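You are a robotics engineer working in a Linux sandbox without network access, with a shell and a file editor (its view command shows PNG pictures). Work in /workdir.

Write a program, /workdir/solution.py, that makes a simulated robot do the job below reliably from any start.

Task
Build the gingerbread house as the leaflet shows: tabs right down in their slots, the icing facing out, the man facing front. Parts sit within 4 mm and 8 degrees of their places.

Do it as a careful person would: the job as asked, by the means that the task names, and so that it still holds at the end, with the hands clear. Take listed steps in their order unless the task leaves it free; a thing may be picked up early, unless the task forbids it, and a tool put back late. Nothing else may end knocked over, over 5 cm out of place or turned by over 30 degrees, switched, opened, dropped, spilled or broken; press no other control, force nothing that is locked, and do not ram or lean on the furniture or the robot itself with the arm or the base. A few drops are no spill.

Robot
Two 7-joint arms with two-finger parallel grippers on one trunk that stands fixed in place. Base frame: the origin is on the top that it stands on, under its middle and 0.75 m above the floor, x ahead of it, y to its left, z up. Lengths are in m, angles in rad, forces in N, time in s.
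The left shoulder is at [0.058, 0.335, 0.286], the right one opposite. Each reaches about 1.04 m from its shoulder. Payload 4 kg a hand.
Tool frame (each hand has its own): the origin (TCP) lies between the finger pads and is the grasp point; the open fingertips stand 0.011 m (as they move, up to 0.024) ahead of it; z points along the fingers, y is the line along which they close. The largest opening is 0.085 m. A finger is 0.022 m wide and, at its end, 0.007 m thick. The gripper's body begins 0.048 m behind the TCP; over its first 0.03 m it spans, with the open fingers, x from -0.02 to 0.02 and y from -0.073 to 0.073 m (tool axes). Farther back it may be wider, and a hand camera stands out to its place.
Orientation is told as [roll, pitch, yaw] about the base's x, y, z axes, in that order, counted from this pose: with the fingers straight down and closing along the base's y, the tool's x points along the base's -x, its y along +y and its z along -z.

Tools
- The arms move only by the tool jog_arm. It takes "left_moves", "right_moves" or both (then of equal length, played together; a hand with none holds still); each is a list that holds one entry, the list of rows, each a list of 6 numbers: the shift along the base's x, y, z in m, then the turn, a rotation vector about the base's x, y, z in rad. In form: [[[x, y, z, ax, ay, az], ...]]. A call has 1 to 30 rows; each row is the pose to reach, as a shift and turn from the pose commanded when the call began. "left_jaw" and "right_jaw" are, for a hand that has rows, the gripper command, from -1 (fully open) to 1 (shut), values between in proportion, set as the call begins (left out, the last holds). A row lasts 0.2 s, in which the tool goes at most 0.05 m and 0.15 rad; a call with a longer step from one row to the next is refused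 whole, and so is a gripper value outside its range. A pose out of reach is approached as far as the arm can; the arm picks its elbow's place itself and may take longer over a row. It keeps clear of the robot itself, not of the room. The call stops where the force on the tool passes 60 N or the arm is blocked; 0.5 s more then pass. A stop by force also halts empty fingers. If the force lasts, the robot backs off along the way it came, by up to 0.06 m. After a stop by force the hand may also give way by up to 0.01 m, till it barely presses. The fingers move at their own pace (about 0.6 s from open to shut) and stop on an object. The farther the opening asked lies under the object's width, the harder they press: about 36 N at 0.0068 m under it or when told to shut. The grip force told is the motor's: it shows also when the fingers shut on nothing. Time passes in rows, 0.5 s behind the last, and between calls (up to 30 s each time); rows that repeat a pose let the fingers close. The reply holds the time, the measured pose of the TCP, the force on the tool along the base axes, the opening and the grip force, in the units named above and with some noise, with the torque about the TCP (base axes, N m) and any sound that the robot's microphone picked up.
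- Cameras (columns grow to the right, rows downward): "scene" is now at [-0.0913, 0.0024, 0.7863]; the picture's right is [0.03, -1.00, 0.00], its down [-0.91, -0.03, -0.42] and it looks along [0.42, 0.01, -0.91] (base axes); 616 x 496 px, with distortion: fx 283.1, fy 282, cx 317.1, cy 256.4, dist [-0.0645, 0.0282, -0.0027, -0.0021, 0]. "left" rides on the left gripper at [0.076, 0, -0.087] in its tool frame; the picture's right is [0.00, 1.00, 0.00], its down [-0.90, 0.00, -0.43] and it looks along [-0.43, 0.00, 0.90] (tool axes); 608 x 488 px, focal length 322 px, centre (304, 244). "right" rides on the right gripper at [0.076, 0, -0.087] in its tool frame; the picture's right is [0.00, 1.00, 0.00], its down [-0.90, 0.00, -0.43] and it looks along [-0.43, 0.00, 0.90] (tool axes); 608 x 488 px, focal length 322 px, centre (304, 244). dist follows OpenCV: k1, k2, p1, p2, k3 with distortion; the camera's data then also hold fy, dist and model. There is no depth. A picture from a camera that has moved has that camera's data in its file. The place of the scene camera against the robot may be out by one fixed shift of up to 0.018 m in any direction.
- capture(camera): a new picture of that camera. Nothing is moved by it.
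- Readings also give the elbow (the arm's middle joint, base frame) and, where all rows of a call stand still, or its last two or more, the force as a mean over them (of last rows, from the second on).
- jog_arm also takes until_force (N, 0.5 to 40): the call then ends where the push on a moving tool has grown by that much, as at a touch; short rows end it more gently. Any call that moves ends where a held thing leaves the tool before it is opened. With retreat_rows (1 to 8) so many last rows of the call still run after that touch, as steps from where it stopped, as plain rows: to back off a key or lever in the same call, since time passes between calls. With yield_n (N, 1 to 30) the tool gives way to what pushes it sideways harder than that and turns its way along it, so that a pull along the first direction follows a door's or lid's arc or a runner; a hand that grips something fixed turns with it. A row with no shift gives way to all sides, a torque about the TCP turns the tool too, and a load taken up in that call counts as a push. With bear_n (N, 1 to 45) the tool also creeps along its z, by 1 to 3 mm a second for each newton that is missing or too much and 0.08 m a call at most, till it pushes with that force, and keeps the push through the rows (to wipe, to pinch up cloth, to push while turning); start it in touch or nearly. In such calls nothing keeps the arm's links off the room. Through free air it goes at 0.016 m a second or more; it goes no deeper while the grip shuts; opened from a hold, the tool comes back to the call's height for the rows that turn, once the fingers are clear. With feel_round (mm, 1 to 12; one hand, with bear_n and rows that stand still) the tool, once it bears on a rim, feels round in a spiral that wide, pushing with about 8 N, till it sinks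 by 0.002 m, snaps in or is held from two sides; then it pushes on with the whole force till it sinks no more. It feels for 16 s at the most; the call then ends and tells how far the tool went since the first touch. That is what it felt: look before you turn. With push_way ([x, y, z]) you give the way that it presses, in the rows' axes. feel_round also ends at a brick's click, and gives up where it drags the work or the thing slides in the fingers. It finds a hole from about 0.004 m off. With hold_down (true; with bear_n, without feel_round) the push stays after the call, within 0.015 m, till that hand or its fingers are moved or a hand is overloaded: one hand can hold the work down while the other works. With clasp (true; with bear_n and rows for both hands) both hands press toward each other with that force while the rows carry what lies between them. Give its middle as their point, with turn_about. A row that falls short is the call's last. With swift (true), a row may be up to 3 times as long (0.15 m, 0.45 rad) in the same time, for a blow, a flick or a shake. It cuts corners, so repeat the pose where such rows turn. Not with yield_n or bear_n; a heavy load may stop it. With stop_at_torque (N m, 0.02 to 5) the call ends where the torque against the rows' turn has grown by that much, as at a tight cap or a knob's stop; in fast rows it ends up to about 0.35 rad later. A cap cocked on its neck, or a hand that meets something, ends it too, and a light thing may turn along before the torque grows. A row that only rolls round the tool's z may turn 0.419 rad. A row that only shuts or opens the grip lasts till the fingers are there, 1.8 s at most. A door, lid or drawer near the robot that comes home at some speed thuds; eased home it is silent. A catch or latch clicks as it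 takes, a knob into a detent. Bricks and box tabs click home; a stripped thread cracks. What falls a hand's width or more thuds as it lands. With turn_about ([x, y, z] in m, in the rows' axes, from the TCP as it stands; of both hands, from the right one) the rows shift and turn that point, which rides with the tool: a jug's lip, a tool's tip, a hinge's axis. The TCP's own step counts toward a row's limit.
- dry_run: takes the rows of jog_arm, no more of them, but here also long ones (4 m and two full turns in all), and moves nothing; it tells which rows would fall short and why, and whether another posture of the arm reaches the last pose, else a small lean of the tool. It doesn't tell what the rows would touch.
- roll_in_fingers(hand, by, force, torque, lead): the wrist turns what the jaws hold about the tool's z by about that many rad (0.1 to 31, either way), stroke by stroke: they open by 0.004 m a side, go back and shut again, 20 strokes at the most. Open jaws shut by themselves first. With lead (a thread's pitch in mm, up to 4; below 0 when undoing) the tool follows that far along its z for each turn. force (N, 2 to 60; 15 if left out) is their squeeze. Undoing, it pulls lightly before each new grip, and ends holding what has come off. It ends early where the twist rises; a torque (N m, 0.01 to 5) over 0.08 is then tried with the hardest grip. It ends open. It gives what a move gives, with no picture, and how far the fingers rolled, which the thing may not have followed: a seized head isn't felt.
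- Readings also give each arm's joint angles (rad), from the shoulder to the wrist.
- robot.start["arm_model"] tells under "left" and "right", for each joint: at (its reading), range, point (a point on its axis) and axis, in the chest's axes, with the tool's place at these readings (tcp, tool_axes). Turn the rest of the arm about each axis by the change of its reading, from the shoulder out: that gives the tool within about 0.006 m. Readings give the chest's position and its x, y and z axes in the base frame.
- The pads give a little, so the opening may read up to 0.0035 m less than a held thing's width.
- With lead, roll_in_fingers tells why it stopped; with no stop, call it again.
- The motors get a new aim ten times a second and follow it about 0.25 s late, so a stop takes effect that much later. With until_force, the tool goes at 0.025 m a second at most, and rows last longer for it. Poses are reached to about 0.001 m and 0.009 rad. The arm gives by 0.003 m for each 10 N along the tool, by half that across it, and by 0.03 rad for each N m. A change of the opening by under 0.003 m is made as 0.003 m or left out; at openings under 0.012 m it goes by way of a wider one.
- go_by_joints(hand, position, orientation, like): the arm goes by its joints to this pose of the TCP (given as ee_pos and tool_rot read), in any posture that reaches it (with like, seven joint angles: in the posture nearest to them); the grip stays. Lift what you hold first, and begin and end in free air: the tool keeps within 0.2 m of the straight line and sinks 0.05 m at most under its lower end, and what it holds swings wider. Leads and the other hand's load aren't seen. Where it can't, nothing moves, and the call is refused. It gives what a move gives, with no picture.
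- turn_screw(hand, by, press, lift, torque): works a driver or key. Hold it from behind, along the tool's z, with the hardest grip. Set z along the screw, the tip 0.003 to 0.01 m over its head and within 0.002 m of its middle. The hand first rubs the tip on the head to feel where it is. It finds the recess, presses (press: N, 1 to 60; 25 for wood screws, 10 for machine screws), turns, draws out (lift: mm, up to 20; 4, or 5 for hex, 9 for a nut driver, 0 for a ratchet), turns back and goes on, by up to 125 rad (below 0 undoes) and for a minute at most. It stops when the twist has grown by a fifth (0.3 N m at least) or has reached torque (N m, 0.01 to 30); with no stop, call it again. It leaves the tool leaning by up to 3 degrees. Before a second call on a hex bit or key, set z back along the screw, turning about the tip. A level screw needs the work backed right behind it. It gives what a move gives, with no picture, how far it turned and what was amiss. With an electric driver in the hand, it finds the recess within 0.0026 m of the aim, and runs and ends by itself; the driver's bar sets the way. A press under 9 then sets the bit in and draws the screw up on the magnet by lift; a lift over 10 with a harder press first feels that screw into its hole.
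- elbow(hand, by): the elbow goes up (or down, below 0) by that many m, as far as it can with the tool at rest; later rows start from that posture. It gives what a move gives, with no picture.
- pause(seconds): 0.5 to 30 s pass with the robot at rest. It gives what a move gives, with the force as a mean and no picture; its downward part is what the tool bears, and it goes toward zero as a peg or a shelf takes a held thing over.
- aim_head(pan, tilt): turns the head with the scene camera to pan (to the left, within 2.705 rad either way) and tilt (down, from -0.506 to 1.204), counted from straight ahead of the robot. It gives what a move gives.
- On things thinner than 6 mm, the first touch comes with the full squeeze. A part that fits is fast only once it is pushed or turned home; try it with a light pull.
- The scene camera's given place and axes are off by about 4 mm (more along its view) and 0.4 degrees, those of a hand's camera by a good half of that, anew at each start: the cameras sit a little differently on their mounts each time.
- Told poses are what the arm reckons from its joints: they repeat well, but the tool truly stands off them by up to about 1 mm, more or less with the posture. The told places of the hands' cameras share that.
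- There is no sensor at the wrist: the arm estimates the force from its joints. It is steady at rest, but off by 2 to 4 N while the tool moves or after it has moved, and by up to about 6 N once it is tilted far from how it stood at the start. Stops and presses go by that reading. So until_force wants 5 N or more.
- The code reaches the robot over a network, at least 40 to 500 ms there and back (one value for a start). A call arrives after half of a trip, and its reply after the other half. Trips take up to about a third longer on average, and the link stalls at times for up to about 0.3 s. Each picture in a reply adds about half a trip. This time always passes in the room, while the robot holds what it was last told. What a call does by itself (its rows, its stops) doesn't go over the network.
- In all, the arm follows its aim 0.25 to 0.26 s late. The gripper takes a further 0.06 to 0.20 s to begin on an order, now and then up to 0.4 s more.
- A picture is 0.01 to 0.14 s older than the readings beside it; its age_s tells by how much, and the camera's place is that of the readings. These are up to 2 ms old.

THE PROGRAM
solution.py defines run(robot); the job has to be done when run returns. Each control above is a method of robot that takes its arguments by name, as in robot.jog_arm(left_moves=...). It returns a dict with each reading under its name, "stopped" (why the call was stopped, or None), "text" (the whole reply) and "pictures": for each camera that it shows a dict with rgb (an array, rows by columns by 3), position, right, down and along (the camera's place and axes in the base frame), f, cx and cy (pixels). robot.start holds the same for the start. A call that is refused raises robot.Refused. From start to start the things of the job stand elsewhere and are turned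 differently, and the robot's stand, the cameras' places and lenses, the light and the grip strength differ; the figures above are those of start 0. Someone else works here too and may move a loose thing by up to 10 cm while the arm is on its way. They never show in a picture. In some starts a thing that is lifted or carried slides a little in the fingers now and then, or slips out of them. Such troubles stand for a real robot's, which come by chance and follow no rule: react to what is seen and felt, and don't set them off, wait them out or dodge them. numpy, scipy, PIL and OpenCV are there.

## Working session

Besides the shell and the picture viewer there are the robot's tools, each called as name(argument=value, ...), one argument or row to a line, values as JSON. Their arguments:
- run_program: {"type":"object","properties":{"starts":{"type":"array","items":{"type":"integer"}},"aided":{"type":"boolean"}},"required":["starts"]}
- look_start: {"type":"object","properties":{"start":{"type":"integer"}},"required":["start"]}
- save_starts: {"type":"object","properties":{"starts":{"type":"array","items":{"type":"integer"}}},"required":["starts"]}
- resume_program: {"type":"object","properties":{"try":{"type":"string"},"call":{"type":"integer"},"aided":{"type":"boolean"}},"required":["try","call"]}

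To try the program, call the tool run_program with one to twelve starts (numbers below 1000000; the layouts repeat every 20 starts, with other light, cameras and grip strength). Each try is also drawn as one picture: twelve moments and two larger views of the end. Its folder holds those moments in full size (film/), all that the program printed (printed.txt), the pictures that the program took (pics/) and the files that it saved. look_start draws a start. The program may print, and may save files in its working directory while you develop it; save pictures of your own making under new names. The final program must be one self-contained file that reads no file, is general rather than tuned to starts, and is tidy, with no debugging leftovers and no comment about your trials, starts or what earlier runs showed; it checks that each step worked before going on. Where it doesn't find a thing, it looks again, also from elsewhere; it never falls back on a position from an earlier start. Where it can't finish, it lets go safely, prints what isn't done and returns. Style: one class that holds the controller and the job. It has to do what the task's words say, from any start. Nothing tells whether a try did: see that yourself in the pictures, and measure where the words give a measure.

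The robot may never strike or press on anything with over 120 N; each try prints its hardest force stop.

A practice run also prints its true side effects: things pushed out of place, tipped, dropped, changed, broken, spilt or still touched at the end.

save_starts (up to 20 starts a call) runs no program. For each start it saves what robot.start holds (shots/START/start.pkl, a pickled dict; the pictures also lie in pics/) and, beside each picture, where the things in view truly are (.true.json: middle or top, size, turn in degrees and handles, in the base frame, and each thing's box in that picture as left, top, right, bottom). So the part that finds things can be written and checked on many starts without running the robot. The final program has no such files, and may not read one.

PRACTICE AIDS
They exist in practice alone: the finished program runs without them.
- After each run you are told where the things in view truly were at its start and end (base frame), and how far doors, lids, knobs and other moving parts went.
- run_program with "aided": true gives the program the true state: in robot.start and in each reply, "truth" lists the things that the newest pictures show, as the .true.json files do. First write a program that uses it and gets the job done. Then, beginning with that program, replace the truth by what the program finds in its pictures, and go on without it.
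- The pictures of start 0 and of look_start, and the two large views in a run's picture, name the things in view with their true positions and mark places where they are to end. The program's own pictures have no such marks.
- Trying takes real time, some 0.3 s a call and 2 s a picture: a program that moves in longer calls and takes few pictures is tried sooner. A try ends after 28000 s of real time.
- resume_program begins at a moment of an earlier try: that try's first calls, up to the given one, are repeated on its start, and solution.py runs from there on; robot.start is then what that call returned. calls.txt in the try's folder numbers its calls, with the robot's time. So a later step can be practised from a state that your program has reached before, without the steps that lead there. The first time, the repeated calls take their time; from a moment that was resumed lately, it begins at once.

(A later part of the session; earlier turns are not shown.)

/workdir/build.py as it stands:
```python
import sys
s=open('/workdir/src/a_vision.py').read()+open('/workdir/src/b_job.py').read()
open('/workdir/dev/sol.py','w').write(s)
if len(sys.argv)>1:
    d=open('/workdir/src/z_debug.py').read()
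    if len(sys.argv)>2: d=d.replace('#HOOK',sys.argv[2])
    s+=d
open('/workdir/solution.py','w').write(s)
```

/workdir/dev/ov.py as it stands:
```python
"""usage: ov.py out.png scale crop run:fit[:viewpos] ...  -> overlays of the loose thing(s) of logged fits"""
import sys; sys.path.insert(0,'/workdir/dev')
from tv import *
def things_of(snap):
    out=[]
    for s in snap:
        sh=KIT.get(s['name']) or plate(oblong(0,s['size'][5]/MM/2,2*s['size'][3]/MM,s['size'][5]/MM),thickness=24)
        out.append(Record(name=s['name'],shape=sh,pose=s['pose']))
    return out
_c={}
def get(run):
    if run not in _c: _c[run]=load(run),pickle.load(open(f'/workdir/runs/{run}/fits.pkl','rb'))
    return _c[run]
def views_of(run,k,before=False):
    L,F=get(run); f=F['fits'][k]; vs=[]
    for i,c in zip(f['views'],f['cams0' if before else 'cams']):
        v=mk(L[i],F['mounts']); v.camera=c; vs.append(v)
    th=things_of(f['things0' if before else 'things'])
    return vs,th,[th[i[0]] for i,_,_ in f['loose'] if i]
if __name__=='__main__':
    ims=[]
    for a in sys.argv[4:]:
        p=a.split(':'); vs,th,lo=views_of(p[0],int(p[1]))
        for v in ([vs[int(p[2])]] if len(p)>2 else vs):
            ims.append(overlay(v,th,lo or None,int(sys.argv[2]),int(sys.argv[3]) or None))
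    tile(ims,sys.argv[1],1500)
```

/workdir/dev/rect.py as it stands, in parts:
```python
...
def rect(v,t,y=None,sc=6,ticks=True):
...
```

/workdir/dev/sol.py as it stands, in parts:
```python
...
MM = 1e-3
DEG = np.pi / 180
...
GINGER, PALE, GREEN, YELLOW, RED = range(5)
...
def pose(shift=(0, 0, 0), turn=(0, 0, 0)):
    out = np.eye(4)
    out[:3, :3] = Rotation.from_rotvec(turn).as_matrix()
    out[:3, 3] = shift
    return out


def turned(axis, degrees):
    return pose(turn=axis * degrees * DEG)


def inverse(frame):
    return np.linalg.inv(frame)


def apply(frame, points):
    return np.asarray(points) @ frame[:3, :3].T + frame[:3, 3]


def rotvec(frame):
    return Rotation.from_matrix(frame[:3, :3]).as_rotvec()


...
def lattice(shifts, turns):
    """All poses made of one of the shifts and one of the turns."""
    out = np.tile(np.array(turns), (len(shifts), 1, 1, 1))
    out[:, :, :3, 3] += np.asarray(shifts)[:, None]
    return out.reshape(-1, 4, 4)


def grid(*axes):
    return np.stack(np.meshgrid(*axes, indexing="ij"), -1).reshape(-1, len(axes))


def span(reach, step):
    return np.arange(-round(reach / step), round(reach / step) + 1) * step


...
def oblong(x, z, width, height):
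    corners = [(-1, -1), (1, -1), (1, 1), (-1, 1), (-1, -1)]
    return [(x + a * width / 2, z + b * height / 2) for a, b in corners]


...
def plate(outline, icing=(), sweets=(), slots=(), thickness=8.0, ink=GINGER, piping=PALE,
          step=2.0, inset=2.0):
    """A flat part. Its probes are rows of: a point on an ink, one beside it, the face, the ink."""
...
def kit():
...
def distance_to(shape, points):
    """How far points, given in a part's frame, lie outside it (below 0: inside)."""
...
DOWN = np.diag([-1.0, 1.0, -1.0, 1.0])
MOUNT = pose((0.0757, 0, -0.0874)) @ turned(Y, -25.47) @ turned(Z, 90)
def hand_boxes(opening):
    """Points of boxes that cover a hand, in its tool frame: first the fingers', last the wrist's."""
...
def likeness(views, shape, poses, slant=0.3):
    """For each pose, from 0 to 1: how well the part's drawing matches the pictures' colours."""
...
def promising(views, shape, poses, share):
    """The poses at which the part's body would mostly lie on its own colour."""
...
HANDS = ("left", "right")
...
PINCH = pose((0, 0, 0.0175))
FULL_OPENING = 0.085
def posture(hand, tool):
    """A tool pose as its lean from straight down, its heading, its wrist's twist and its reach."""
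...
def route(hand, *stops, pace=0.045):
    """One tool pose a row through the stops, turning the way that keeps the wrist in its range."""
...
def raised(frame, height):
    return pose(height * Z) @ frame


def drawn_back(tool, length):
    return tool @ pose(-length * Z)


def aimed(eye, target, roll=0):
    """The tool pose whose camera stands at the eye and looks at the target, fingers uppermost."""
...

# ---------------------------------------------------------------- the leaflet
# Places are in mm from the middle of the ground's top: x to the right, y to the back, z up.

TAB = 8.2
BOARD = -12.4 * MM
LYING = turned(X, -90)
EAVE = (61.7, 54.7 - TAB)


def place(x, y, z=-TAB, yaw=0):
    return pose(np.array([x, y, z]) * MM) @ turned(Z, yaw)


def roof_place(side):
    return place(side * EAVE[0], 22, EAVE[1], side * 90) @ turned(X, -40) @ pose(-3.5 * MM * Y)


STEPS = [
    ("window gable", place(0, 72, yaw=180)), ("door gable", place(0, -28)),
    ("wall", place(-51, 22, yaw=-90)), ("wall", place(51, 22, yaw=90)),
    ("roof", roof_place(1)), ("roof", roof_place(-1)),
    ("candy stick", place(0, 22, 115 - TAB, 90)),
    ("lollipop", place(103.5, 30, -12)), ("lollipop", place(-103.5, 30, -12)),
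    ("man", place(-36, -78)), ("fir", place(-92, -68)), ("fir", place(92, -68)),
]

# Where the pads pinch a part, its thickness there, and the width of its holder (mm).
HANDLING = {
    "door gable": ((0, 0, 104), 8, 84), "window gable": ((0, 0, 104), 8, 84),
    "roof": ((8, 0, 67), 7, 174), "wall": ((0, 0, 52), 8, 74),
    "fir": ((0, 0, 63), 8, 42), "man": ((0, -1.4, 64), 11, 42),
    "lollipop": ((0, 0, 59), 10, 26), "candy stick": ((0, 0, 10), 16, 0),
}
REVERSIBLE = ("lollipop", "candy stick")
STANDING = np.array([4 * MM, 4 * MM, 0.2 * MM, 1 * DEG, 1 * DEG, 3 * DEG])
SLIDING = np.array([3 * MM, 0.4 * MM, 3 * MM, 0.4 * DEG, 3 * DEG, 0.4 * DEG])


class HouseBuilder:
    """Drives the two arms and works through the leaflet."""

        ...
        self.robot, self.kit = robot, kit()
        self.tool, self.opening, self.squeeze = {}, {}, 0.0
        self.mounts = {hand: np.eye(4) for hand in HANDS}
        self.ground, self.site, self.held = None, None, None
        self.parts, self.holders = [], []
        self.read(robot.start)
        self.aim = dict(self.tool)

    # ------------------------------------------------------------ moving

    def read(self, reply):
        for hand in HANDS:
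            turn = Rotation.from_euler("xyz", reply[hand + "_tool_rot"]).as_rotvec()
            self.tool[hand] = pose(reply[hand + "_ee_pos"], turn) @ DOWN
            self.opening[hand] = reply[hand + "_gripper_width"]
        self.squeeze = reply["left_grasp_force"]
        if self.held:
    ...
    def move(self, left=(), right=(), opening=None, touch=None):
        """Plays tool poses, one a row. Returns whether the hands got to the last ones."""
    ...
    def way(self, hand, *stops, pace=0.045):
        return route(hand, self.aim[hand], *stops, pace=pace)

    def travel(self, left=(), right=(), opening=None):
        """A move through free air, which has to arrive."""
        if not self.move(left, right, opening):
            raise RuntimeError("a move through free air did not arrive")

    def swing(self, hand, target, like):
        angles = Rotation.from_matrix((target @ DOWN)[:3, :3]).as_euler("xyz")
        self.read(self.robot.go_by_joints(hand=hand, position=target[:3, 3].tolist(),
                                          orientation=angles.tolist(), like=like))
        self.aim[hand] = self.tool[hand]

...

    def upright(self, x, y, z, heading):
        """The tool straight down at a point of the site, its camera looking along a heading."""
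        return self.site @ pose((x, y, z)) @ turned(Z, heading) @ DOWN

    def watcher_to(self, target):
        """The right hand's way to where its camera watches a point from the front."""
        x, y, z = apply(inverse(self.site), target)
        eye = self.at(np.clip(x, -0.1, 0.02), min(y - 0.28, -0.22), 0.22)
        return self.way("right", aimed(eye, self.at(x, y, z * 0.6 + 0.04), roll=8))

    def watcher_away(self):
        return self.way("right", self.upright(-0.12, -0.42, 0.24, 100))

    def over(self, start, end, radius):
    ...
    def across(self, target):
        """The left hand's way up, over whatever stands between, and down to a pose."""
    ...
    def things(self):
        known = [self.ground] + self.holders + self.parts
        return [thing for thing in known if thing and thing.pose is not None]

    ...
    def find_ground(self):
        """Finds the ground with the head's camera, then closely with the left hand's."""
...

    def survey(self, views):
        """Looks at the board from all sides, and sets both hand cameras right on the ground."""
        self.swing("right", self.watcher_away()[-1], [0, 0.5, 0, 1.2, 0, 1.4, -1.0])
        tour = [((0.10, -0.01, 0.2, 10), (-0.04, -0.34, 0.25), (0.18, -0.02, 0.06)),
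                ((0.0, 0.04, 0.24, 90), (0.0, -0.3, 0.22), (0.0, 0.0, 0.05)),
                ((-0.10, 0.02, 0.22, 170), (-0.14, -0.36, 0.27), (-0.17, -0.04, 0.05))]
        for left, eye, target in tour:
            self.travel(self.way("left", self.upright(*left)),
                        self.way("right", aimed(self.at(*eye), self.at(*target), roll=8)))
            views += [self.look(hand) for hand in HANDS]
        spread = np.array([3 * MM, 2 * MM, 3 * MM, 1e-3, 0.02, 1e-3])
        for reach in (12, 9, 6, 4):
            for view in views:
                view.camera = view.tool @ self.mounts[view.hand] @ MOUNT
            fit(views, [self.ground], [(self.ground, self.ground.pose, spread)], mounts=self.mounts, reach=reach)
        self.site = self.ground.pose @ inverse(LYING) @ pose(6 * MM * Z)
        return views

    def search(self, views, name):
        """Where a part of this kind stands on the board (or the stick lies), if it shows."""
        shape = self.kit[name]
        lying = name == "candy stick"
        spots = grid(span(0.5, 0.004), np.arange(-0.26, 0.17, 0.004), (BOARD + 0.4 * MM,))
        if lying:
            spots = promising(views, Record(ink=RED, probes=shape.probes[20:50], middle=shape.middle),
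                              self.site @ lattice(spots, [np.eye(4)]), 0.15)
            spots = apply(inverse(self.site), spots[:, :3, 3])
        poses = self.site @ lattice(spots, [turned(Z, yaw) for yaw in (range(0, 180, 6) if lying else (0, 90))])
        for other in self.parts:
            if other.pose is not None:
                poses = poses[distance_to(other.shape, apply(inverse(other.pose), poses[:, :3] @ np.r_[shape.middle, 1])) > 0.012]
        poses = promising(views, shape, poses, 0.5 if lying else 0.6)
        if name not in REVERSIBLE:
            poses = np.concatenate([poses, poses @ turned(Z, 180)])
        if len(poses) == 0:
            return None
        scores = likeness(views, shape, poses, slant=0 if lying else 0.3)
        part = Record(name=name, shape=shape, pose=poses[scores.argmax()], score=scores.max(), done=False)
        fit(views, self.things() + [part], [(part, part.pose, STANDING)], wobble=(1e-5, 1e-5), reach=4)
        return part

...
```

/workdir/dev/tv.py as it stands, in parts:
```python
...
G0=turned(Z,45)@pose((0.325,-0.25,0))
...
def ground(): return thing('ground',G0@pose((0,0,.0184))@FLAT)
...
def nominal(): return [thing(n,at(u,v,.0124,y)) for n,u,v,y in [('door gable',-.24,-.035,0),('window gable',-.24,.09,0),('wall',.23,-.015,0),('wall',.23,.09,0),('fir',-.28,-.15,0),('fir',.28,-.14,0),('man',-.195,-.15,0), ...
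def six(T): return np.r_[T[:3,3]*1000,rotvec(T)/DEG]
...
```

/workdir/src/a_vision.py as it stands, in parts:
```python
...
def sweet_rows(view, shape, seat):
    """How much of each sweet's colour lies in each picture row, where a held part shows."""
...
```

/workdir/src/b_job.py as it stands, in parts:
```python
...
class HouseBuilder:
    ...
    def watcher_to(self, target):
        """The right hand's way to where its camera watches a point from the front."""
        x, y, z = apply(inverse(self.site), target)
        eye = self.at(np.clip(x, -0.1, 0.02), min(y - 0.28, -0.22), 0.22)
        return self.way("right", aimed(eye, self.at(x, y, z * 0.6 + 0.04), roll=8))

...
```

```bash
cd /workdir && python3 - <<'E'
s=open('src/b_job.py').read()
def rep(a,b):
    global s
    assert s.count(a)==1,(s.count(a),a)
    s=s.replace(a,b)
head=s[:s.index('# ---------------------------------------------------------------- the leaflet')]
body=s[s.index('    # ------------------------------------------------------------ moving'):s.index('    def survey(self, views):')]
leaflet='''# ---------------------------------------------------------------- the leaflet
# The site's frame starts at the middle of the ground's top: x to the right, y to the back, z up.

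TAB = 9.0
BOARD = -12.4 * MM
LYING = turned(X, -90)


def place(x, y, z=-TAB, yaw=0):
    return pose(np.array([x, y, z]) * MM) @ turned(Z, yaw)


def roof_place(side):
    return place(side * 61.7, 22, 54.7 - TAB, side * 90) @ turned(X, -40) @ pose(-3.5 * MM * Y)


STEPS = [
    ("window gable", place(0, 72, yaw=180)), ("door gable", place(0, -28)),
    ("wall", place(-51, 22, yaw=-90)), ("wall", place(51, 22, yaw=90)),
    ("roof", roof_place(1)), ("roof", roof_place(-1)),
    ("candy stick", place(0, 22, 115 - TAB, 90)),
    ("lollipop", place(103.5, 30)), ("lollipop", place(-103.5, 30)),
    ("man", place(-36, -78)), ("fir", place(-92, -68)), ("fir", place(92, -68)),
]


def hold(x, z, width, across=0, under=1.0):
    """Where the pads pinch a part, its width there, and how far under that width they close."""
    return Record(frame=place(x, 0, z, across), width=width * MM, under=under * MM, edgewise=across != 0)


HOLDS = {
    "door gable": hold(0, 104, 8), "window gable": hold(0, 104, 8), "roof": hold(8, 66, 7),
    "wall": hold(0, 52, 8), "fir": hold(0, 62, 8), "man": hold(0, 41, 44, across=90),
    "lollipop": hold(0, 59, 10), "candy stick": hold(0, 10, 16, under=2.5),
}
HOLDERS = {"door gable": (84, 10), "window gable": (84, 10), "roof": (174, 10), "wall": (74, 10),
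           "fir": (42, 10), "man": (42, 10), "lollipop": (26, 16)}
REVERSIBLE = ("lollipop", "candy stick")

# How far a fit may move a part: three shifts, then three turns.
STANDING = np.array([4 * MM, 4 * MM, 0.2 * MM, 1 * DEG, 1 * DEG, 3 * DEG])
SLIDING = np.array([3 * MM, 0.4 * MM, 3 * MM, 0.4 * DEG, 3 * DEG, 0.4 * DEG])
FREE = np.repeat((3 * MM, 3 * DEG), 3)
STEADY = (1e-5, 1e-5)


class HouseBuilder:
    """Drives the two arms and works through the leaflet."""

    def __init__(self, robot):
        self.robot, self.kit = robot, kit()
        self.tool, self.opening, self.squeeze = {}, {}, 0.0
        self.mounts = {hand: np.eye(4) for hand in HANDS}
        self.ground, self.site, self.held = None, None, None
        self.parts, self.holders = [], []
        self.read(robot.start)
        self.aim = dict(self.tool)

'''
rest='''    def survey(self, views):
        """Looks at the board from all sides, and sets both hand cameras right on the ground."""
        self.swing("right", self.parking(), [0.3, 0.5, 0, 1.2, 0, 1.4, -0.7])
        for left in ((-0.07, 0.05, 0.2, 90, -25), (0.11, 0.04, 0.2, 90, 30), (0.27, -0.06, 0.17, 70, -15)):
            self.travel(self.way("left", self.upright(*left)))
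            views.append(self.look("left"))
        tour = [((0.10, -0.01, 0.2, 10), (-0.04, -0.34, 0.25), (0.18, -0.02, 0.06)),
                ((0.0, 0.04, 0.24, 90), (0.0, -0.3, 0.22), (0.0, 0.0, 0.05)),
                ((-0.10, 0.02, 0.22, 170), (-0.14, -0.36, 0.27), (-0.17, -0.04, 0.05))]
        for left, eye, target in tour:
            self.travel(self.way("left", self.upright(*left)),
                        self.way("right", aimed(self.at(*eye), self.at(*target), roll=8)))
            views += [self.look(hand) for hand in HANDS]
        spread = np.array([3 * MM, 2 * MM, 3 * MM, 1e-3, 0.02, 1e-3])
        for reach in (12, 9, 6, 4):
            for view in views:
                view.camera = view.tool @ self.mounts[view.hand] @ MOUNT
            fit(views, [self.ground], [(self.ground, self.ground.pose, spread)], mounts=self.mounts, reach=reach)
        self.site = self.ground.pose @ inverse(LYING) @ pose(6 * MM * Z)
        return views

    def search(self, views, part):
        """Looks in the views for a part that stands on the board (the stick lies)."""
        shape, lying = part.shape, part.name == "candy stick"
        part.pose = None
        spots = grid(span(0.5, 0.004), np.arange(-0.26, 0.17, 0.004), (BOARD + 0.4 * MM,))
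        if lying:
            spots = promising(views, Record(ink=RED, probes=shape.probes[20:50], middle=shape.middle),
                              self.site @ lattice(spots, [np.eye(4)]), 0.15)
            spots = apply(inverse(self.site), spots[:, :3, 3])
        poses = self.site @ lattice(spots, [turned(Z, yaw) for yaw in (range(0, 180, 6) if lying else (0, 90))])
        for other in self.things():
            if other.name != "holder":
                middles = apply(inverse(other.pose), poses[:, :3] @ np.r_[shape.middle, 1])
                poses = poses[distance_to(other.shape, middles) > 0.007]
        poses = promising(views, shape, poses, 0.5 if lying else 0.6)
        if part.name not in REVERSIBLE:
            poses = np.concatenate([poses, poses @ turned(Z, 180)])
        scores = likeness(views, shape, poses, slant=0 if lying else 0.3)
        if len(poses) == 0 or scores.max() < 0.13:
            return False
        part.pose, part.score = poses[scores.argmax()], scores.max()
        fit(views, self.things(), [(part, part.pose, STANDING)], wobble=STEADY, reach=4)
        return True

    def find_parts(self, views):
        for name in HOLDS:
            for _ in range([step for step, _ in STEPS].count(name)):
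                part = Record(name=name, shape=self.kit[name], hold=HOLDS[name], pose=None, goal=None)
                self.parts.append(part)
                if self.search(views, part) and name in HOLDERS:
                    width, height = HOLDERS[name]
                    block = plate(oblong(0, height / 2, width, height), thickness=24)
                    self.holders.append(Record(name="holder", shape=block, pose=part.pose))

    def locate(self, part):
        """Looks over the board, from one place after another, until the part shows."""
        views = []
        for spot in ((0, -0.1, 0.2, 90), (0.25, -0.08, 0.2, 70), (-0.25, -0.08, 0.2, 110),
                     (-0.25, 0.06, 0.22, 160), (0.25, 0.06, 0.22, 20)):
            self.set_out(self.upright(*spot), FULL_OPENING)
            views.append(self.look("left"))
            if self.search(views, part):
                return
        raise RuntimeError("it is nowhere to be seen")

    # ------------------------------------------------------------ planning a grip

    def clearance(self, tool, opening, but):
        """The least gap between the left hand and the board or any thing but one."""
        points = apply(tool, np.vstack(hand_boxes(opening)))
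        gap = points[:, 2].min() - self.site[2, 3] - BOARD + 4 * MM
        for thing in self.things():
            if thing is not but and np.linalg.norm(thing.pose[:3, 3] - tool[:3, 3]) < 0.35:
                gap = min(gap, distance_to(thing.shape, apply(inverse(thing.pose), points)).min())
        return gap

    def plan(self, part):
        """The grip (the tool in the part's frame) that is clear and easy at both ends of the way."""
        stick, width = part.name == "candy stick", part.hold.width
        leans = (0,) if stick or part.name == "roof" else span(36, 12)
        options = []
        for side, lean, shift, roll, flip in product(
                (0, 180), leans, span(0.036, 0.012) if stick else (0,),
                span(30, 15) if stick else (0,), (0, 180) if part.name in REVERSIBLE else (0,)):
            grip = (pose(shift * X) @ part.hold.frame @ turned(Y, lean) @ turned(Z, side)
                    @ DOWN @ inverse(PINCH))
            start = part.pose @ pose(part.shape.middle) @ turned(X, roll) @ pose(-part.shape.middle)
            end = self.site @ part.goal @ turned(Z, flip)
            cost = abs(lean) / 30 + abs(roll) / 20 + abs(shift) / 0.02
            for tool in (start @ grip, raised(start @ grip, 0.07), end @ grip):
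                arm = posture("left", tool)
                cost += 100 * max(arm.reach - 0.69, 0) + 1000 * max(arm.reach - 0.72, 0)
                cost += 0.1 * abs(arm.twist) + 20 * max(abs(arm.twist) - 2.6, 0)
            options.append(Record(cost=cost, grip=grip, start=start, end=end))
        best = None
        for option in sorted(options, key=lambda option: option.cost):
            if best and option.cost > best.cost:
                break
            option.gaps = (self.clearance(option.start @ option.grip, width + 0.014, part),
                           self.clearance(option.end @ option.grip, width + 0.006, part))
            option.cost += sum(0.15 * max(12 - gap / MM, 0) + 2 * max(3 - gap / MM, 0) for gap in option.gaps)
            if best is None or option.cost < best.cost:
                best = option
        if min(best.gaps) < -4 * MM:
            raise RuntimeError("there is no room for the hand")
        return best

    # ------------------------------------------------------------ taking a part

    def set_out(self, target, opening):
        """Sends the empty left hand to a pose, once the right one is out of its way."""
        away = self.way("right", self.parking())
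        self.travel([self.aim["left"]] * (len(away) // 2) + self.across(target), away, opening)

    def approach(self, part):
        """Brings the hand over the part and measures where it is now. Returns the plan to take it."""
        for _ in range(4):
            if part.pose is None:
                self.locate(part)
            plan = self.plan(part)
            self.set_out(drawn_back(plan.start @ plan.grip, 0.055), part.hold.width + 0.01)
            views, expected = [self.look("left")], apply(part.pose, part.shape.middle)
            if part.name == "candy stick" and part.pose[2, 3] < self.site[2, 3]:
                self.search(views, part)
            else:
                spread = STANDING * (0.5, 1, 1, 0.5, 0.5, 0.7)
                self.best_fit(views, part, [part.pose], part.pose, spread, (6, 14), wobble=STEADY)
                if part.match < 0.25:
                    part.pose = None
            if part.pose is not None and np.linalg.norm(apply(part.pose, part.shape.middle) - expected) < 0.012:
                again = self.plan(part)
                if np.linalg.norm(rotvec(inverse(self.aim["left"]) @ again.start @ again.grip)) > 0.15:
                    self.travel(self.across(drawn_back(again.start @ again.grip, 0.055)))
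                return again
        raise RuntimeError("it does not stay where it was seen")

    def pinch(self, hold):
        """Closes the fingers just hard enough to carry a part: gingerbread is soft."""
        opening = hold.width - hold.under
        for _ in range(3):
            self.move([self.aim["left"]] * 2, opening=opening)
            if 0.45 < self.squeeze < 14:
                return
            opening += 0.2 * MM if self.squeeze > 1 else -0.15 * MM
            self.move([self.aim["left"]], opening=hold.width + 0.004)
        self.move([self.aim["left"]] * 2, opening=opening)

    def take(self, part):
        plan = self.approach(part)
        for shift in (0, 0.02, -0.02, 0.04) if part.name == "candy stick" else (0, 0):
            grip = pose(shift * X) @ plan.grip
            target = plan.start @ grip
            near = drawn_back(target, 0.028)
            if self.move(self.way("left", near, pace=0.02) + route("left", near, target, pace=0.005), touch=6):
                break
            self.travel(self.way("left", near))
        else:
            raise RuntimeError("the fingers met something on the way down")
        self.pinch(part.hold)
        part.seat = self.between_pads(inverse(self.tool["left"]) @ plan.start, inverse(grip))
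        part.origin, part.end, self.held = plan.start, plan.end, part
        self.travel(self.way("left", raised(self.aim["left"], 0.02), pace=0.008))

    @staticmethod
    def between_pads(seat, meant):
        """A part's pose in the hand, laid flat between the pads as the grip meant it to lie."""
        slide = PINCH[:3, 3]
        change = seat @ inverse(meant)
        shift = (apply(change, slide) - slide) * (1, 0, 1)
        return pose(slide + shift, rotvec(change) * Y) @ pose(-slide) @ meant

    def let_go(self):
        """Opens the fingers as far as there is room, and draws them back."""
        part, self.held = self.held, None
        widths = part.hold.width + np.array([0.014, 0.009, 0.005])
        roomy = [width for width in widths if self.clearance(self.aim["left"], width, part) > 3 * MM]
        self.move([self.aim["left"]], opening=max(roomy, default=widths[-1]))
        clear = drawn_back(self.aim["left"], 0.025 + 0.02 * part.hold.edgewise)
        self.travel(self.way("left", clear, pace=0.008) + route("left", clear, drawn_back(clear, 0.035)))

    # ------------------------------------------------------------ measuring a part

    def best_fit(self, views, part, guesses, frame, spread, reaches, **terms):
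        """Fits the part from each guess and keeps the result that finds the most edges."""
        best = None
        for guess, reach in product(guesses, reaches):
            part.pose = guess
            fit([Record(**vars(view)) for view in views], self.things(), [(part, frame, spread)], reach=reach, **terms)
            if best is None or part.hits > 1.1 * best[0]:
                best = part.hits, part.match, part.pose
        part.hits, part.match, part.pose = best

    def measure_held(self, face_on):
        """Measures the held part against the ground; returns its pose in the hand's told frame.

        Seen from its edge, a part only tells whether it has slid; then None is returned.
        """
        part, views = self.held, [self.look(hand) for hand in HANDS]
        if face_on:
            part.sweets = part.seat, sweet_rows(views[0], part.shape, part.seat)
        elif abs(row_shift(part.sweets[1], sweet_rows(views[0], part.shape, part.sweets[0]))) > 3:
            return None
        fit(views, self.things(), [], [self.ground])
        tool = views[0].camera @ inverse(self.mounts["left"] @ MOUNT)
        guesses, spread = [tool @ part.seat], SLIDING * (0.25, 1, 0.25, 1, 0.25, 1)
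        if face_on:
            slides = lattice(grid(span(0.016, 0.002), (0,), span(0.016, 0.002)),
                             [turned(Y, angle) for angle in span(24, 2)])
            poses = tool @ PINCH @ slides @ inverse(PINCH) @ part.seat
            guesses.append(poses[likeness(views, part.shape, poses).argmax()])
            spread = SLIDING * (np.array([1, 2, 1, 4, 1, 4]) if part.hold.edgewise else 1)
        self.best_fit(views, part, guesses, tool @ PINCH, spread, (4, 9) if face_on else (4,),
                      anchors=[self.ground], wobble=(0.3 * MM, 0.6e-3))
        if face_on and not self.shows(part):
            self.held, part.pose = None, None
            raise RuntimeError("it is not in the hand")
        part.seat = inverse(tool) @ part.pose
        return inverse(self.tool["left"]) @ part.pose

    @staticmethod
    def shows(part):
        return part.hits > 20 and part.match > (0.06 if part.name == "candy stick" else 0.25)

    @staticmethod
    def misfit(part, goal):
        """How far a part's middle is from its place, and by how many degrees it is turned."""
        change = inverse(goal) @ part.pose
        turn = rotvec(change) * ((0, 1, 1) if part.name == "candy stick" else 1)
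        return np.linalg.norm(apply(change, part.shape.middle) - part.shape.middle), np.linalg.norm(turn) / DEG

    # ------------------------------------------------------------ setting a part

    def bring(self, part, target):
        """Carries the part to a pose, where the right hand's camera comes to watch it."""
        left = self.across(target @ inverse(part.seat))
        right = self.watcher_to(apply(target, part.shape.middle)) if not part.hold.edgewise else []
        self.travel(left, [self.aim["right"]] * max(len(left) - len(right) + 2, 0) + right)

    def faces_front(self, goal):
        return abs(goal[:3, 0] @ self.site[:3, 0]) > 0.5

    def line_up(self, part, goal):
        """Measures the held part and brings it to just over its place. Returns its seat in the hand."""
        if self.faces_front(goal):
            self.bring(part, raised(goal, 0.018))
            return self.measure_held(face_on=True)
        x, y, _ = apply(inverse(self.site), goal[:3, 3])
        spot = (0, y, 0.14) if part.name == "candy stick" else (np.sign(x) * 0.16, y, 0.075)
        shown = min((self.site @ pose(spot) @ turned(Z, yaw) for yaw in ((0, 180) if part.name in REVERSIBLE else (0,))),
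                    key=lambda shown: abs(posture("left", shown @ inverse(part.seat)).twist))
        self.bring(part, shown)
        seat = self.measure_held(face_on=True)
        if part.name == "wall":
            askew = goal @ turned(Z, -22 * np.sign(x))
            stops = [raised(askew, 0.085), raised(askew, 0.022)]
            last = route("left", *(end @ inverse(seat) for end in (stops[-1], raised(goal, 0.018))), pace=0.001)
        else:
            yaw = np.arctan2(*(inverse(self.site) @ goal)[1::-1, 0])
            stops = [self.site @ pose(spot, yaw * Z), raised(goal, 0.045), raised(goal, 0.022)]
            last = []
        self.travel(self.way("left", *(end @ inverse(seat) for end in stops)) + last,
                    self.watcher_to(apply(goal, part.shape.middle)))
        return self.measure_held(face_on=False)

    def set_down(self, part):
        """Puts the held part in its place, and lets go once it is seen to be home."""
        goal = part.end
        final = raised(goal, {"candy stick": 0, "lollipop": -0.5 * MM}.get(part.name, -1 * MM))
        if part.name == "roof":
            second = sum(other.name == "roof" and other.goal is not None for other in self.parts) > 1
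            steep = [goal @ pose((0, 3.5 * MM, 7 * MM * np.sin(angle * DEG))) @ turned(X, angle) @ pose(-3.5 * MM * Y)
                     for angle in ((8, 8) if second else (5, 1))]
            goal, final = steep[0] @ pose(2 * MM * Z), steep[1]
        for _ in range(4):
            seat = self.line_up(part, goal)
            if seat is not None:
                self.move(self.way("left", *(end @ inverse(seat) for end in (raised(goal, 0.012), goal, final)),
                                   pace=0.004), touch=7)
                if self.measure_held(self.faces_front(goal)) is not None:
                    shift, turn = self.misfit(part, final)
                    if shift < 2.5 * MM and turn < 3:
                        return self.let_go()
            self.travel(self.way("left", raised(self.aim["left"], 0.022), pace=0.008))
        raise RuntimeError("it does not go into its place")

    def inspect(self, part):
        """Looks whether the part that was let go sits in its place."""
        x, y, _ = apply(inverse(self.site), part.end[:3, 3])
        if part.name in ("wall", "roof"):
            self.travel(self.across(self.upright(np.sign(x) * 0.1, y, 0.17, 90 + np.sign(x) * 80)))
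        views = [self.look(hand) for hand in HANDS]
        self.best_fit(views, part, [part.end], part.end @ pose(part.shape.middle), FREE, (5, 12), anchors=[self.ground])
        if not self.shows(part):
            part.pose = None
            raise RuntimeError("it is not in its place")
        return self.misfit(part, part.end)

    # ------------------------------------------------------------ the job

    def effort(self, part, goal):
        if part.pose is None:
            return np.inf
        turn = 0 if part.name in REVERSIBLE else np.linalg.norm(rotvec(inverse(part.pose) @ goal))
        return np.linalg.norm(part.pose[:3, 3] - goal[:3, 3]) + turn

    def install(self, part):
        """Takes the part and sets it, again if need be. Returns whether it sits in its place."""
        for attempt in range(5):
            try:
                if not self.held:
                    self.take(part)
                self.set_down(part)
                shift, turn = self.inspect(part)
                if (shift < 2.5 * MM and turn < 3.5) or (attempt > 1 and shift < 3.6 * MM and turn < 7):
                    return True
                print(f"{part.name}: {shift / MM:.1f} mm and {turn:.0f} degrees out of place")
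            except (RuntimeError, self.robot.Refused) as trouble:
                print(f"{part.name}: {trouble}")
        return False

    def build(self):
        self.find_parts(self.survey(self.find_ground()))
        for name, goal in STEPS:
            spare = [part for part in self.parts if part.name == name and part.goal is None]
            part = min(spare, key=lambda part: self.effort(part, self.site @ goal))
            part.goal = goal
            if not self.install(part):
                print("Not done:", name)
                break
        self.set_out(self.upright(0.1, 0.05, 0.28, 90), None)


def run(robot):
    HouseBuilder(robot).build()
'''
s=head+leaflet+body+rest
rep('''    def upright(self, x, y, z, heading):
        """The tool straight down at a point of the site, its camera looking along a heading."""
        return self.site @ pose((x, y, z)) @ turned(Z, heading) @ DOWN
''','''    def upright(self, x, y, z, heading, lean=0):
        """The tool over a point of the site, its camera looking along a heading, leaning to the right."""
        return self.site @ pose((x, y, z), lean * DEG * Y) @ turned(Z, heading) @ DOWN
''')
rep('''    def watcher_away(self):
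        return self.way("right", self.upright(-0.12, -0.42, 0.24, 100))
''','''    def parking(self):
        return self.upright(-0.26, -0.5, 0.25, 80)
''')
open('src/b_job.py','w').write(s)
E
cat > src/z_debug.py <<'E'


# ================= practice only =================
import pickle, time, traceback
np.set_printoptions(precision=2, suppress=True, linewidth=200)
_fit = fit
_B = None
_out = open('detail.txt', 'w')
_print = print
def note(*a): _print(*a, file=_out); _out.flush()
def print(*a): _print(*a); note('!!!', *a)
def _six(T): return np.r_[T[:3, 3] * 1000, rotvec(T) / DEG]
def _snap(t): return dict(name=t.name, pose=t.pose.copy(), size=np.r_[t.shape.low, t.shape.high])
def fit(views, things, loose, anchors=(), **kw):
    before = [t.pose for t, _, _ in loose]; cams = [v.camera for v in views]; snap0 = [_snap(t) for t in things]
    _fit(views, things, loose, anchors, **kw)
    _B.fits.append(dict(views=[v.index for v in views], cams0=cams, cams=[v.camera for v in views], things0=snap0, things=[_snap(t) for t in things],
        loose=[([i for i, o in enumerate(things) if o is t], f, s) for t, f, s in loose], kw={k: v for k, v in kw.items() if k != 'mounts'}, anchors=len(anchors)))
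    for (t, f, s), b in zip(loose, before):
        at = _six(inverse(_B.site) @ t.pose) if _B.site is not None else _six(t.pose)
        off = _six(inverse(t.end) @ t.pose) if hasattr(t, 'end') else ''
        note('  fit', len(_B.fits) - 1, [v.index for v in views] if len(views) < 4 else len(views), t.name, 'm %.2f/%d' % (t.match, t.hits), 'moved', _six(inverse(b) @ t.pose), *(('off', off) if len(off) and np.abs(off[:3]).max() < 40 else ('at', at)))
    if not loose: note('  cams', len(_B.fits) - 1, 'g %.2f' % anchors[0].match, *[_six(inverse(v.tool) @ v.camera @ inverse(c) @ v.tool) for v, c in zip(views, cams)])
_row_shift = row_shift
def row_shift(a, b):
    s = _row_shift(a, b); note('  rows', s, round(float(a.sum())), round(float(b.sum()))); return s
class Spy:
    def __init__(s, robot): s.r = robot; s.n = 0; s.start = robot.start; s.Refused = robot.Refused; s.last = dict(robot.start); s.limit = 700; s.before = None
    def __getattr__(s, name):
        def call(**kw):
            s.n += 1
            if s.n > s.limit: raise KeyboardInterrupt('too many calls')
            if s.before: kw = s.before(name, kw) or kw
            rep = getattr(s.r, name)(**kw); s.rep = rep
            if name not in ('capture', 'dry_run'):
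                s.last = rep
                p = np.array(rep['left_ee_pos']); p = apply(inverse(_B.site), p) if _B.site is not None else p
                extra = [l[:200] for l in rep['text'].split('\n') if l and not l.startswith(('left_', 'right_', 't:', 'chest', 'head pan', 'left joints', 'right joints'))]
                n = len((kw.get('left_moves') or kw.get('right_moves') or [[]])[0])
                note(s.n, rep['t'], name[:3], n, 'U' * ('until_force' in kw), np.round(p * 1000, 1), 'F', rep['left_ft_force'], 'w', rep['left_gripper_width'], rep['left_grasp_force'], (rep['stopped'] or '')[:90], *[e for e in extra if e[:30] not in (rep['stopped'] or '')],
                      *(('jL', np.round(rep['left_joint angles'], 1), 'jR', np.round(rep['right_joint angles'], 1)) if n > 9 or n == 0 else ()))
            return rep
        return call
class Debug(HouseBuilder):
    def look(self, camera):
        v = super().look(camera); rep = self.robot.rep; v.index = len(self.log)
        pic = dict(rep['pictures'][camera])
        self.log.append(dict(tag=self.tag, cam=camera, pic=pic, state={k: x for k, x in self.robot.last.items() if k not in ('pictures', 'arm_model')}, truth=rep.get('truth'), mount=self.mounts.get(camera), call=self.robot.n))
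        self.truth = rep.get('truth') or getattr(self, 'truth', None)
        return v
    def search(self, views, part, *a, **k):
        t = time.time(); p = super().search(views, part, *a, **k); note('search', part.name, p, round(getattr(part, 'score', 0), 2), round(time.time() - t, 2)); return p
    def plan(self, part, *a, **k):
        out = super().plan(part, *a, **k); note('plan', part.name, _six(out.grip @ DOWN), 'gaps', np.array(out.gaps) * 1000); return out
    def install(self, part):
        self.tag = part.name; note('=====', part.name, 'call', self.robot.n); return super().install(part)
    def pinch(self, *a, **k):
        n = self.robot.n; out = super().pinch(*a, **k); note('GRIP', self.tag, self.robot.n - n, dict(self.opening), self.squeeze); return out
    def inspect(self, part):
        out = super().inspect(part); note('INSPECT', part.name, '%.1f %.1f' % (out[0] * 1000, out[1]), 'm %.2f/%d' % (part.match, part.hits))
        for t in self.truth or []:
            mid = apply(part.end, (part.shape.low + part.shape.high) / 2)
            if part.name in t['name'] and np.linalg.norm(np.array(t['centre']) - mid) < 0.04:
                note('  TRUTH', t['name'], (np.array(t['centre']) - mid) @ self.site[:3, :3] * 1000, t.get('yaw'), t.get('tilt'), t.get('foot_top_z'))
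        return out
def run(robot):
    global _B
    _B = Debug(Spy(robot)); _B.log = []; _B.fits = []; _B.tag = ''
    #HOOK
    try:
        _B.build()
    except BaseException:
        note(traceback.format_exc()); _print(traceback.format_exc()[-300:])
    _print('calls', _B.robot.n, 't', _B.robot.last['t'], 'site', _B.site is not None and _six(_B.site))
    pickle.dump(_B.log, open('log.pkl', 'wb')); pickle.dump(dict(fits=_B.fits, site=_B.site, mounts=_B.mounts), open('fits.pkl', 'wb'))
E
python3 build.py debug && python3 -m pyflakes solution.py 2>/dev/null; cat > dev/t11.py <<'E'
import sys; sys.path.insert(0,'/workdir/dev')
from sol import *
import tv
np.set_printoptions(precision=2,suppress=True,linewidth=200)
B=HouseBuilder.__new__(HouseBuilder); B.kit=kit(); B.held=None
for shift in (0,.05):
    B.site=tv.G0@pose((shift,0,.0244)); B.ground=Record(name='ground',shape=B.kit['ground'],pose=B.site@pose(-6*MM*Z)@LYING)
    B.holders=[];B.parts=[]
    for t in tv.nominal():
        B.parts.append(Record(name=t.name,shape=B.kit[t.name],hold=HOLDS[t.name],pose=B.site@pose((0,0,-.0244))@inverse(tv.G0)@t.pose,goal=None))
        w,h=HOLDERS[t.name]; B.holders.append(Record(name='holder',shape=plate(oblong(0,h/2,w,h),thickness=24),pose=B.parts[-1].pose))
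    B.parts.append(Record(name='candy stick',shape=B.kit['candy stick'],hold=HOLDS['candy stick'],pose=B.site@pose((0.1,-.17,BOARD)),goal=None))
    for n,p in [('park',B.parking())]: a=posture('right',p); print(n,a.reach,a.twist)
    for l in ((-0.07, 0.05, 0.2, 90, -25), (0.11, 0.04, 0.2, 90, 30), (0.27, -0.06, 0.17, 70, -15),(0, -0.1, 0.2, 90), (0.25, -0.08, 0.2, 70), (-0.25, -0.08, 0.2, 110),(-0.25, 0.06, 0.22, 160), (0.25, 0.06, 0.22, 20)):
        a=posture('left',B.upright(*l)); print(l,'%.3f %.2f'%(a.reach,a.twist))
    for name,goal in STEPS:
        part=min([p for p in B.parts if p.name==name and p.goal is None],key=lambda p:B.effort(p,B.site@goal)); part.goal=goal
        o=B.plan(part); a,b=posture('left',o.start@o.grip),posture('left',o.end@o.grip)
        B.aim={'right':B.parking()}; w=posture('right',B.watcher_to(apply(o.end,part.shape.middle))[-1])
        print(name,tv.six(inverse(B.site)@o.start)[[0,1,5]],tv.six(o.grip@DOWN),np.array(o.gaps)*1000,'%.3f %.2f | %.3f %.2f | w %.3f'%(a.reach,a.twist,b.reach,b.twist,w.reach)); part.pose=o.end
E
python3 dev/t11.py
```

```text
park 0.6164252003942229 -0.6793412718439233
(-0.07, 0.05, 0.2, 90, -25) 0.478 0.37
(0.11, 0.04, 0.2, 90, 30) 0.552 -0.66
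(0.27, -0.06, 0.17, 70, -15) 0.596 -0.79
(0, -0.1, 0.2, 90) 0.602 -0.09
(0.25, -0.08, 0.2, 70) 0.653 -0.86
(-0.25, -0.08, 0.2, 110) 0.616 0.72
(-0.25, 0.06, 0.22, 160) 0.512 1.71
(0.25, 0.06, 0.22, 20) 0.556 -1.88
window gable [-240.   90.    0.] [  0.    0.  121.5   0.    0.    0. ] [39.5 55.3] 0.434 -1.07 | 0.410 1.45 | w 0.633
door gable [-240.  -35.    0.] [  0.    0.  121.5   0.    0.    0. ] [39.5  45.07] 0.542 -1.19 | 0.503 -1.67 | w 0.673
wall [230. -15.   0.] [  0.    0.   69.5   0.    0.  180. ] [36.   14.41] 0.548 1.03 | 0.438 0.01 | w 0.601
wall [230.  90.   0.] [ 0.   0.  69.5  0.   0.   0. ] [36.   14.41] 0.463 -2.23 | 0.448 -0.23 | w 0.656
roof [-380.   25.   90.] [ 8.   0.  83.5  0.   0.   0. ] [39.5  20.59] 0.544 0.68 | 0.448 0.33 | w 0.664
roof [365.  25. -90.] [  8.    0.   83.5   0.    0.  180. ] [39.5  -1.13] 0.607 -0.77 | 0.500 -0.50 | w 0.618
candy stick [ 100. -170.    0.] [  0.    0.   27.5   0.    0.  180. ] [8.68 3.1 ] 0.636 1.34 | 0.464 -0.11 | w 0.657
lollipop [ 195. -140.    0.] [  0.    0.   76.5   0.    0.  180. ] [37.   25.22] 0.644 1.18 | 0.457 1.22 | w 0.645
lollipop [ 360. -140.    0.] [ -7.12   0.    74.99 -37.42  -0.   176.07] [33.   23.76] 0.652 1.13 | 0.465 2.00 | w 0.563
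man [-195. -150.    0.] [-0.   -3.64 58.12  9.42 -9.42 89.64] [19.15  9.79] 0.686 0.22 | 0.599 -0.02 | w 0.668
fir [-280. -150.    0.] [ 0.   0.  79.5  0.   0.   0. ] [39.5  14.24] 0.650 -1.20 | 0.529 -1.48 | w 0.621
fir [ 280. -140.    0.] [ -3.64   0.    79.12 -18.82  -0.   179.01] [39.5 14.3] 0.650 1.15 | 0.531 1.43 | w 0.696
park 0.6391923697291176 -0.7568398087033916
(-0.07, 0.05, 0.2, 90, -25) 0.464 0.26
(0.11, 0.04, 0.2, 90, 30) 0.582 -0.73
(0.27, -0.06, 0.17, 70, -15) 0.618 -0.86
(0, -0.1, 0.2, 90) 0.608 -0.18
(0.25, -0.08, 0.2, 70) 0.677 -0.93
(-0.25, -0.08, 0.2, 110) 0.601 0.63
(-0.25, 0.06, 0.22, 160) 0.494 1.60
(0.25, 0.06, 0.22, 20) 0.584 -1.95
window gable [-240.   90.    0.] [  0.    0.  121.5   0.    0.    0. ] [39.5 55.3] 0.415 -1.19 | 0.418 1.32 | w 0.676
door gable [-240.  -35.    0.] [  0.    0.  121.5   0.    0.    0. ] [39.5  45.07] 0.526 -1.28 | 0.510 -1.77 | w 0.714
wall [230. -15.   0.] [  0.    0.   69.5   0.    0.  180. ] [36.   14.41] 0.575 0.95 | 0.440 -0.11 | w 0.643
wall [230.  90.   0.] [ 0.   0.  69.5  0.   0.   0. ] [36.   14.41] 0.495 -2.31 | 0.462 -0.34 | w 0.699
roof [-380.   25.   90.] [ 8.   0.  83.5  0.   0.   0. ] [39.5  20.59] 0.515 0.60 | 0.435 0.22 | w 0.706
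roof [365.  25. -90.] [  8.    0.   83.5   0.    0.  180. ] [39.5  -1.13] 0.642 -0.82 | 0.525 -0.58 | w 0.660
candy stick [ 100. -170.    0.] [  0.    0.   27.5   0.    0.  180. ] [8.68 3.1 ] 0.650 1.26 | 0.471 -0.23 | w 0.699
lollipop [ 195. -140.    0.] [  0.    0.   76.5   0.    0.  180. ] [37.   25.22] 0.664 1.11 | 0.476 1.12 | w 0.687
lollipop [ 360. -140.    0.] [ -7.12   0.    74.99 -37.42  -0.   176.07] [33.   23.76] 0.675 1.07 | 0.447 1.89 | w 0.603
man [-195. -150.    0.] [-0.   -3.64 58.12  9.42 -9.42 89.64] [19.15  9.79] 0.677 0.15 | 0.602 -0.10 | w 0.707
fir [-280. -150.    0.] [ 0.   0.  79.5  0.   0.   0. ] [39.5  14.24] 0.634 -1.27 | 0.527 -1.58 | w 0.659
fir [ 280. -140.    0.] [ -3.64   0.    79.12 -18.82  -0.   179.01] [39.5 14.3] 0.671 1.09 | 0.540 1.34 | w 0.736
```

```bash
cd /workdir && python3 - <<'E'
s=open('src/b_job.py').read()
a=s.index("        eye = self.at(np.clip(x, -0.1, 0.02)"); b=s.index("    def parking")
s=s[:a]+'''        for limit in (0.02, -0.02, -0.06):
            eye = self.at(np.clip(x, -0.1, limit), min(y - 0.28, -0.22), 0.22)
            tool = aimed(eye, self.at(x, y, z * 0.6 + 0.04), roll=8)
            if posture("right", tool).reach < 0.715:
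                break
        return self.way("right", tool)

'''+s[b:]
open('src/b_job.py','w').write(s)
E
python3 build.py debug && python3 dev/t11.py | tail -3
```

```text
man [-195. -150.    0.] [-0.   -3.64 58.12  9.42 -9.42 89.64] [19.15  9.79] 0.677 0.15 | 0.602 -0.10 | w 0.707
fir [-280. -150.    0.] [ 0.   0.  79.5  0.   0.   0. ] [39.5  14.24] 0.634 -1.27 | 0.527 -1.58 | w 0.659
fir [ 280. -140.    0.] [ -3.64   0.    79.12 -18.82  -0.   179.01] [39.5 14.3] 0.671 1.09 | 0.540 1.34 | w 0.698
```

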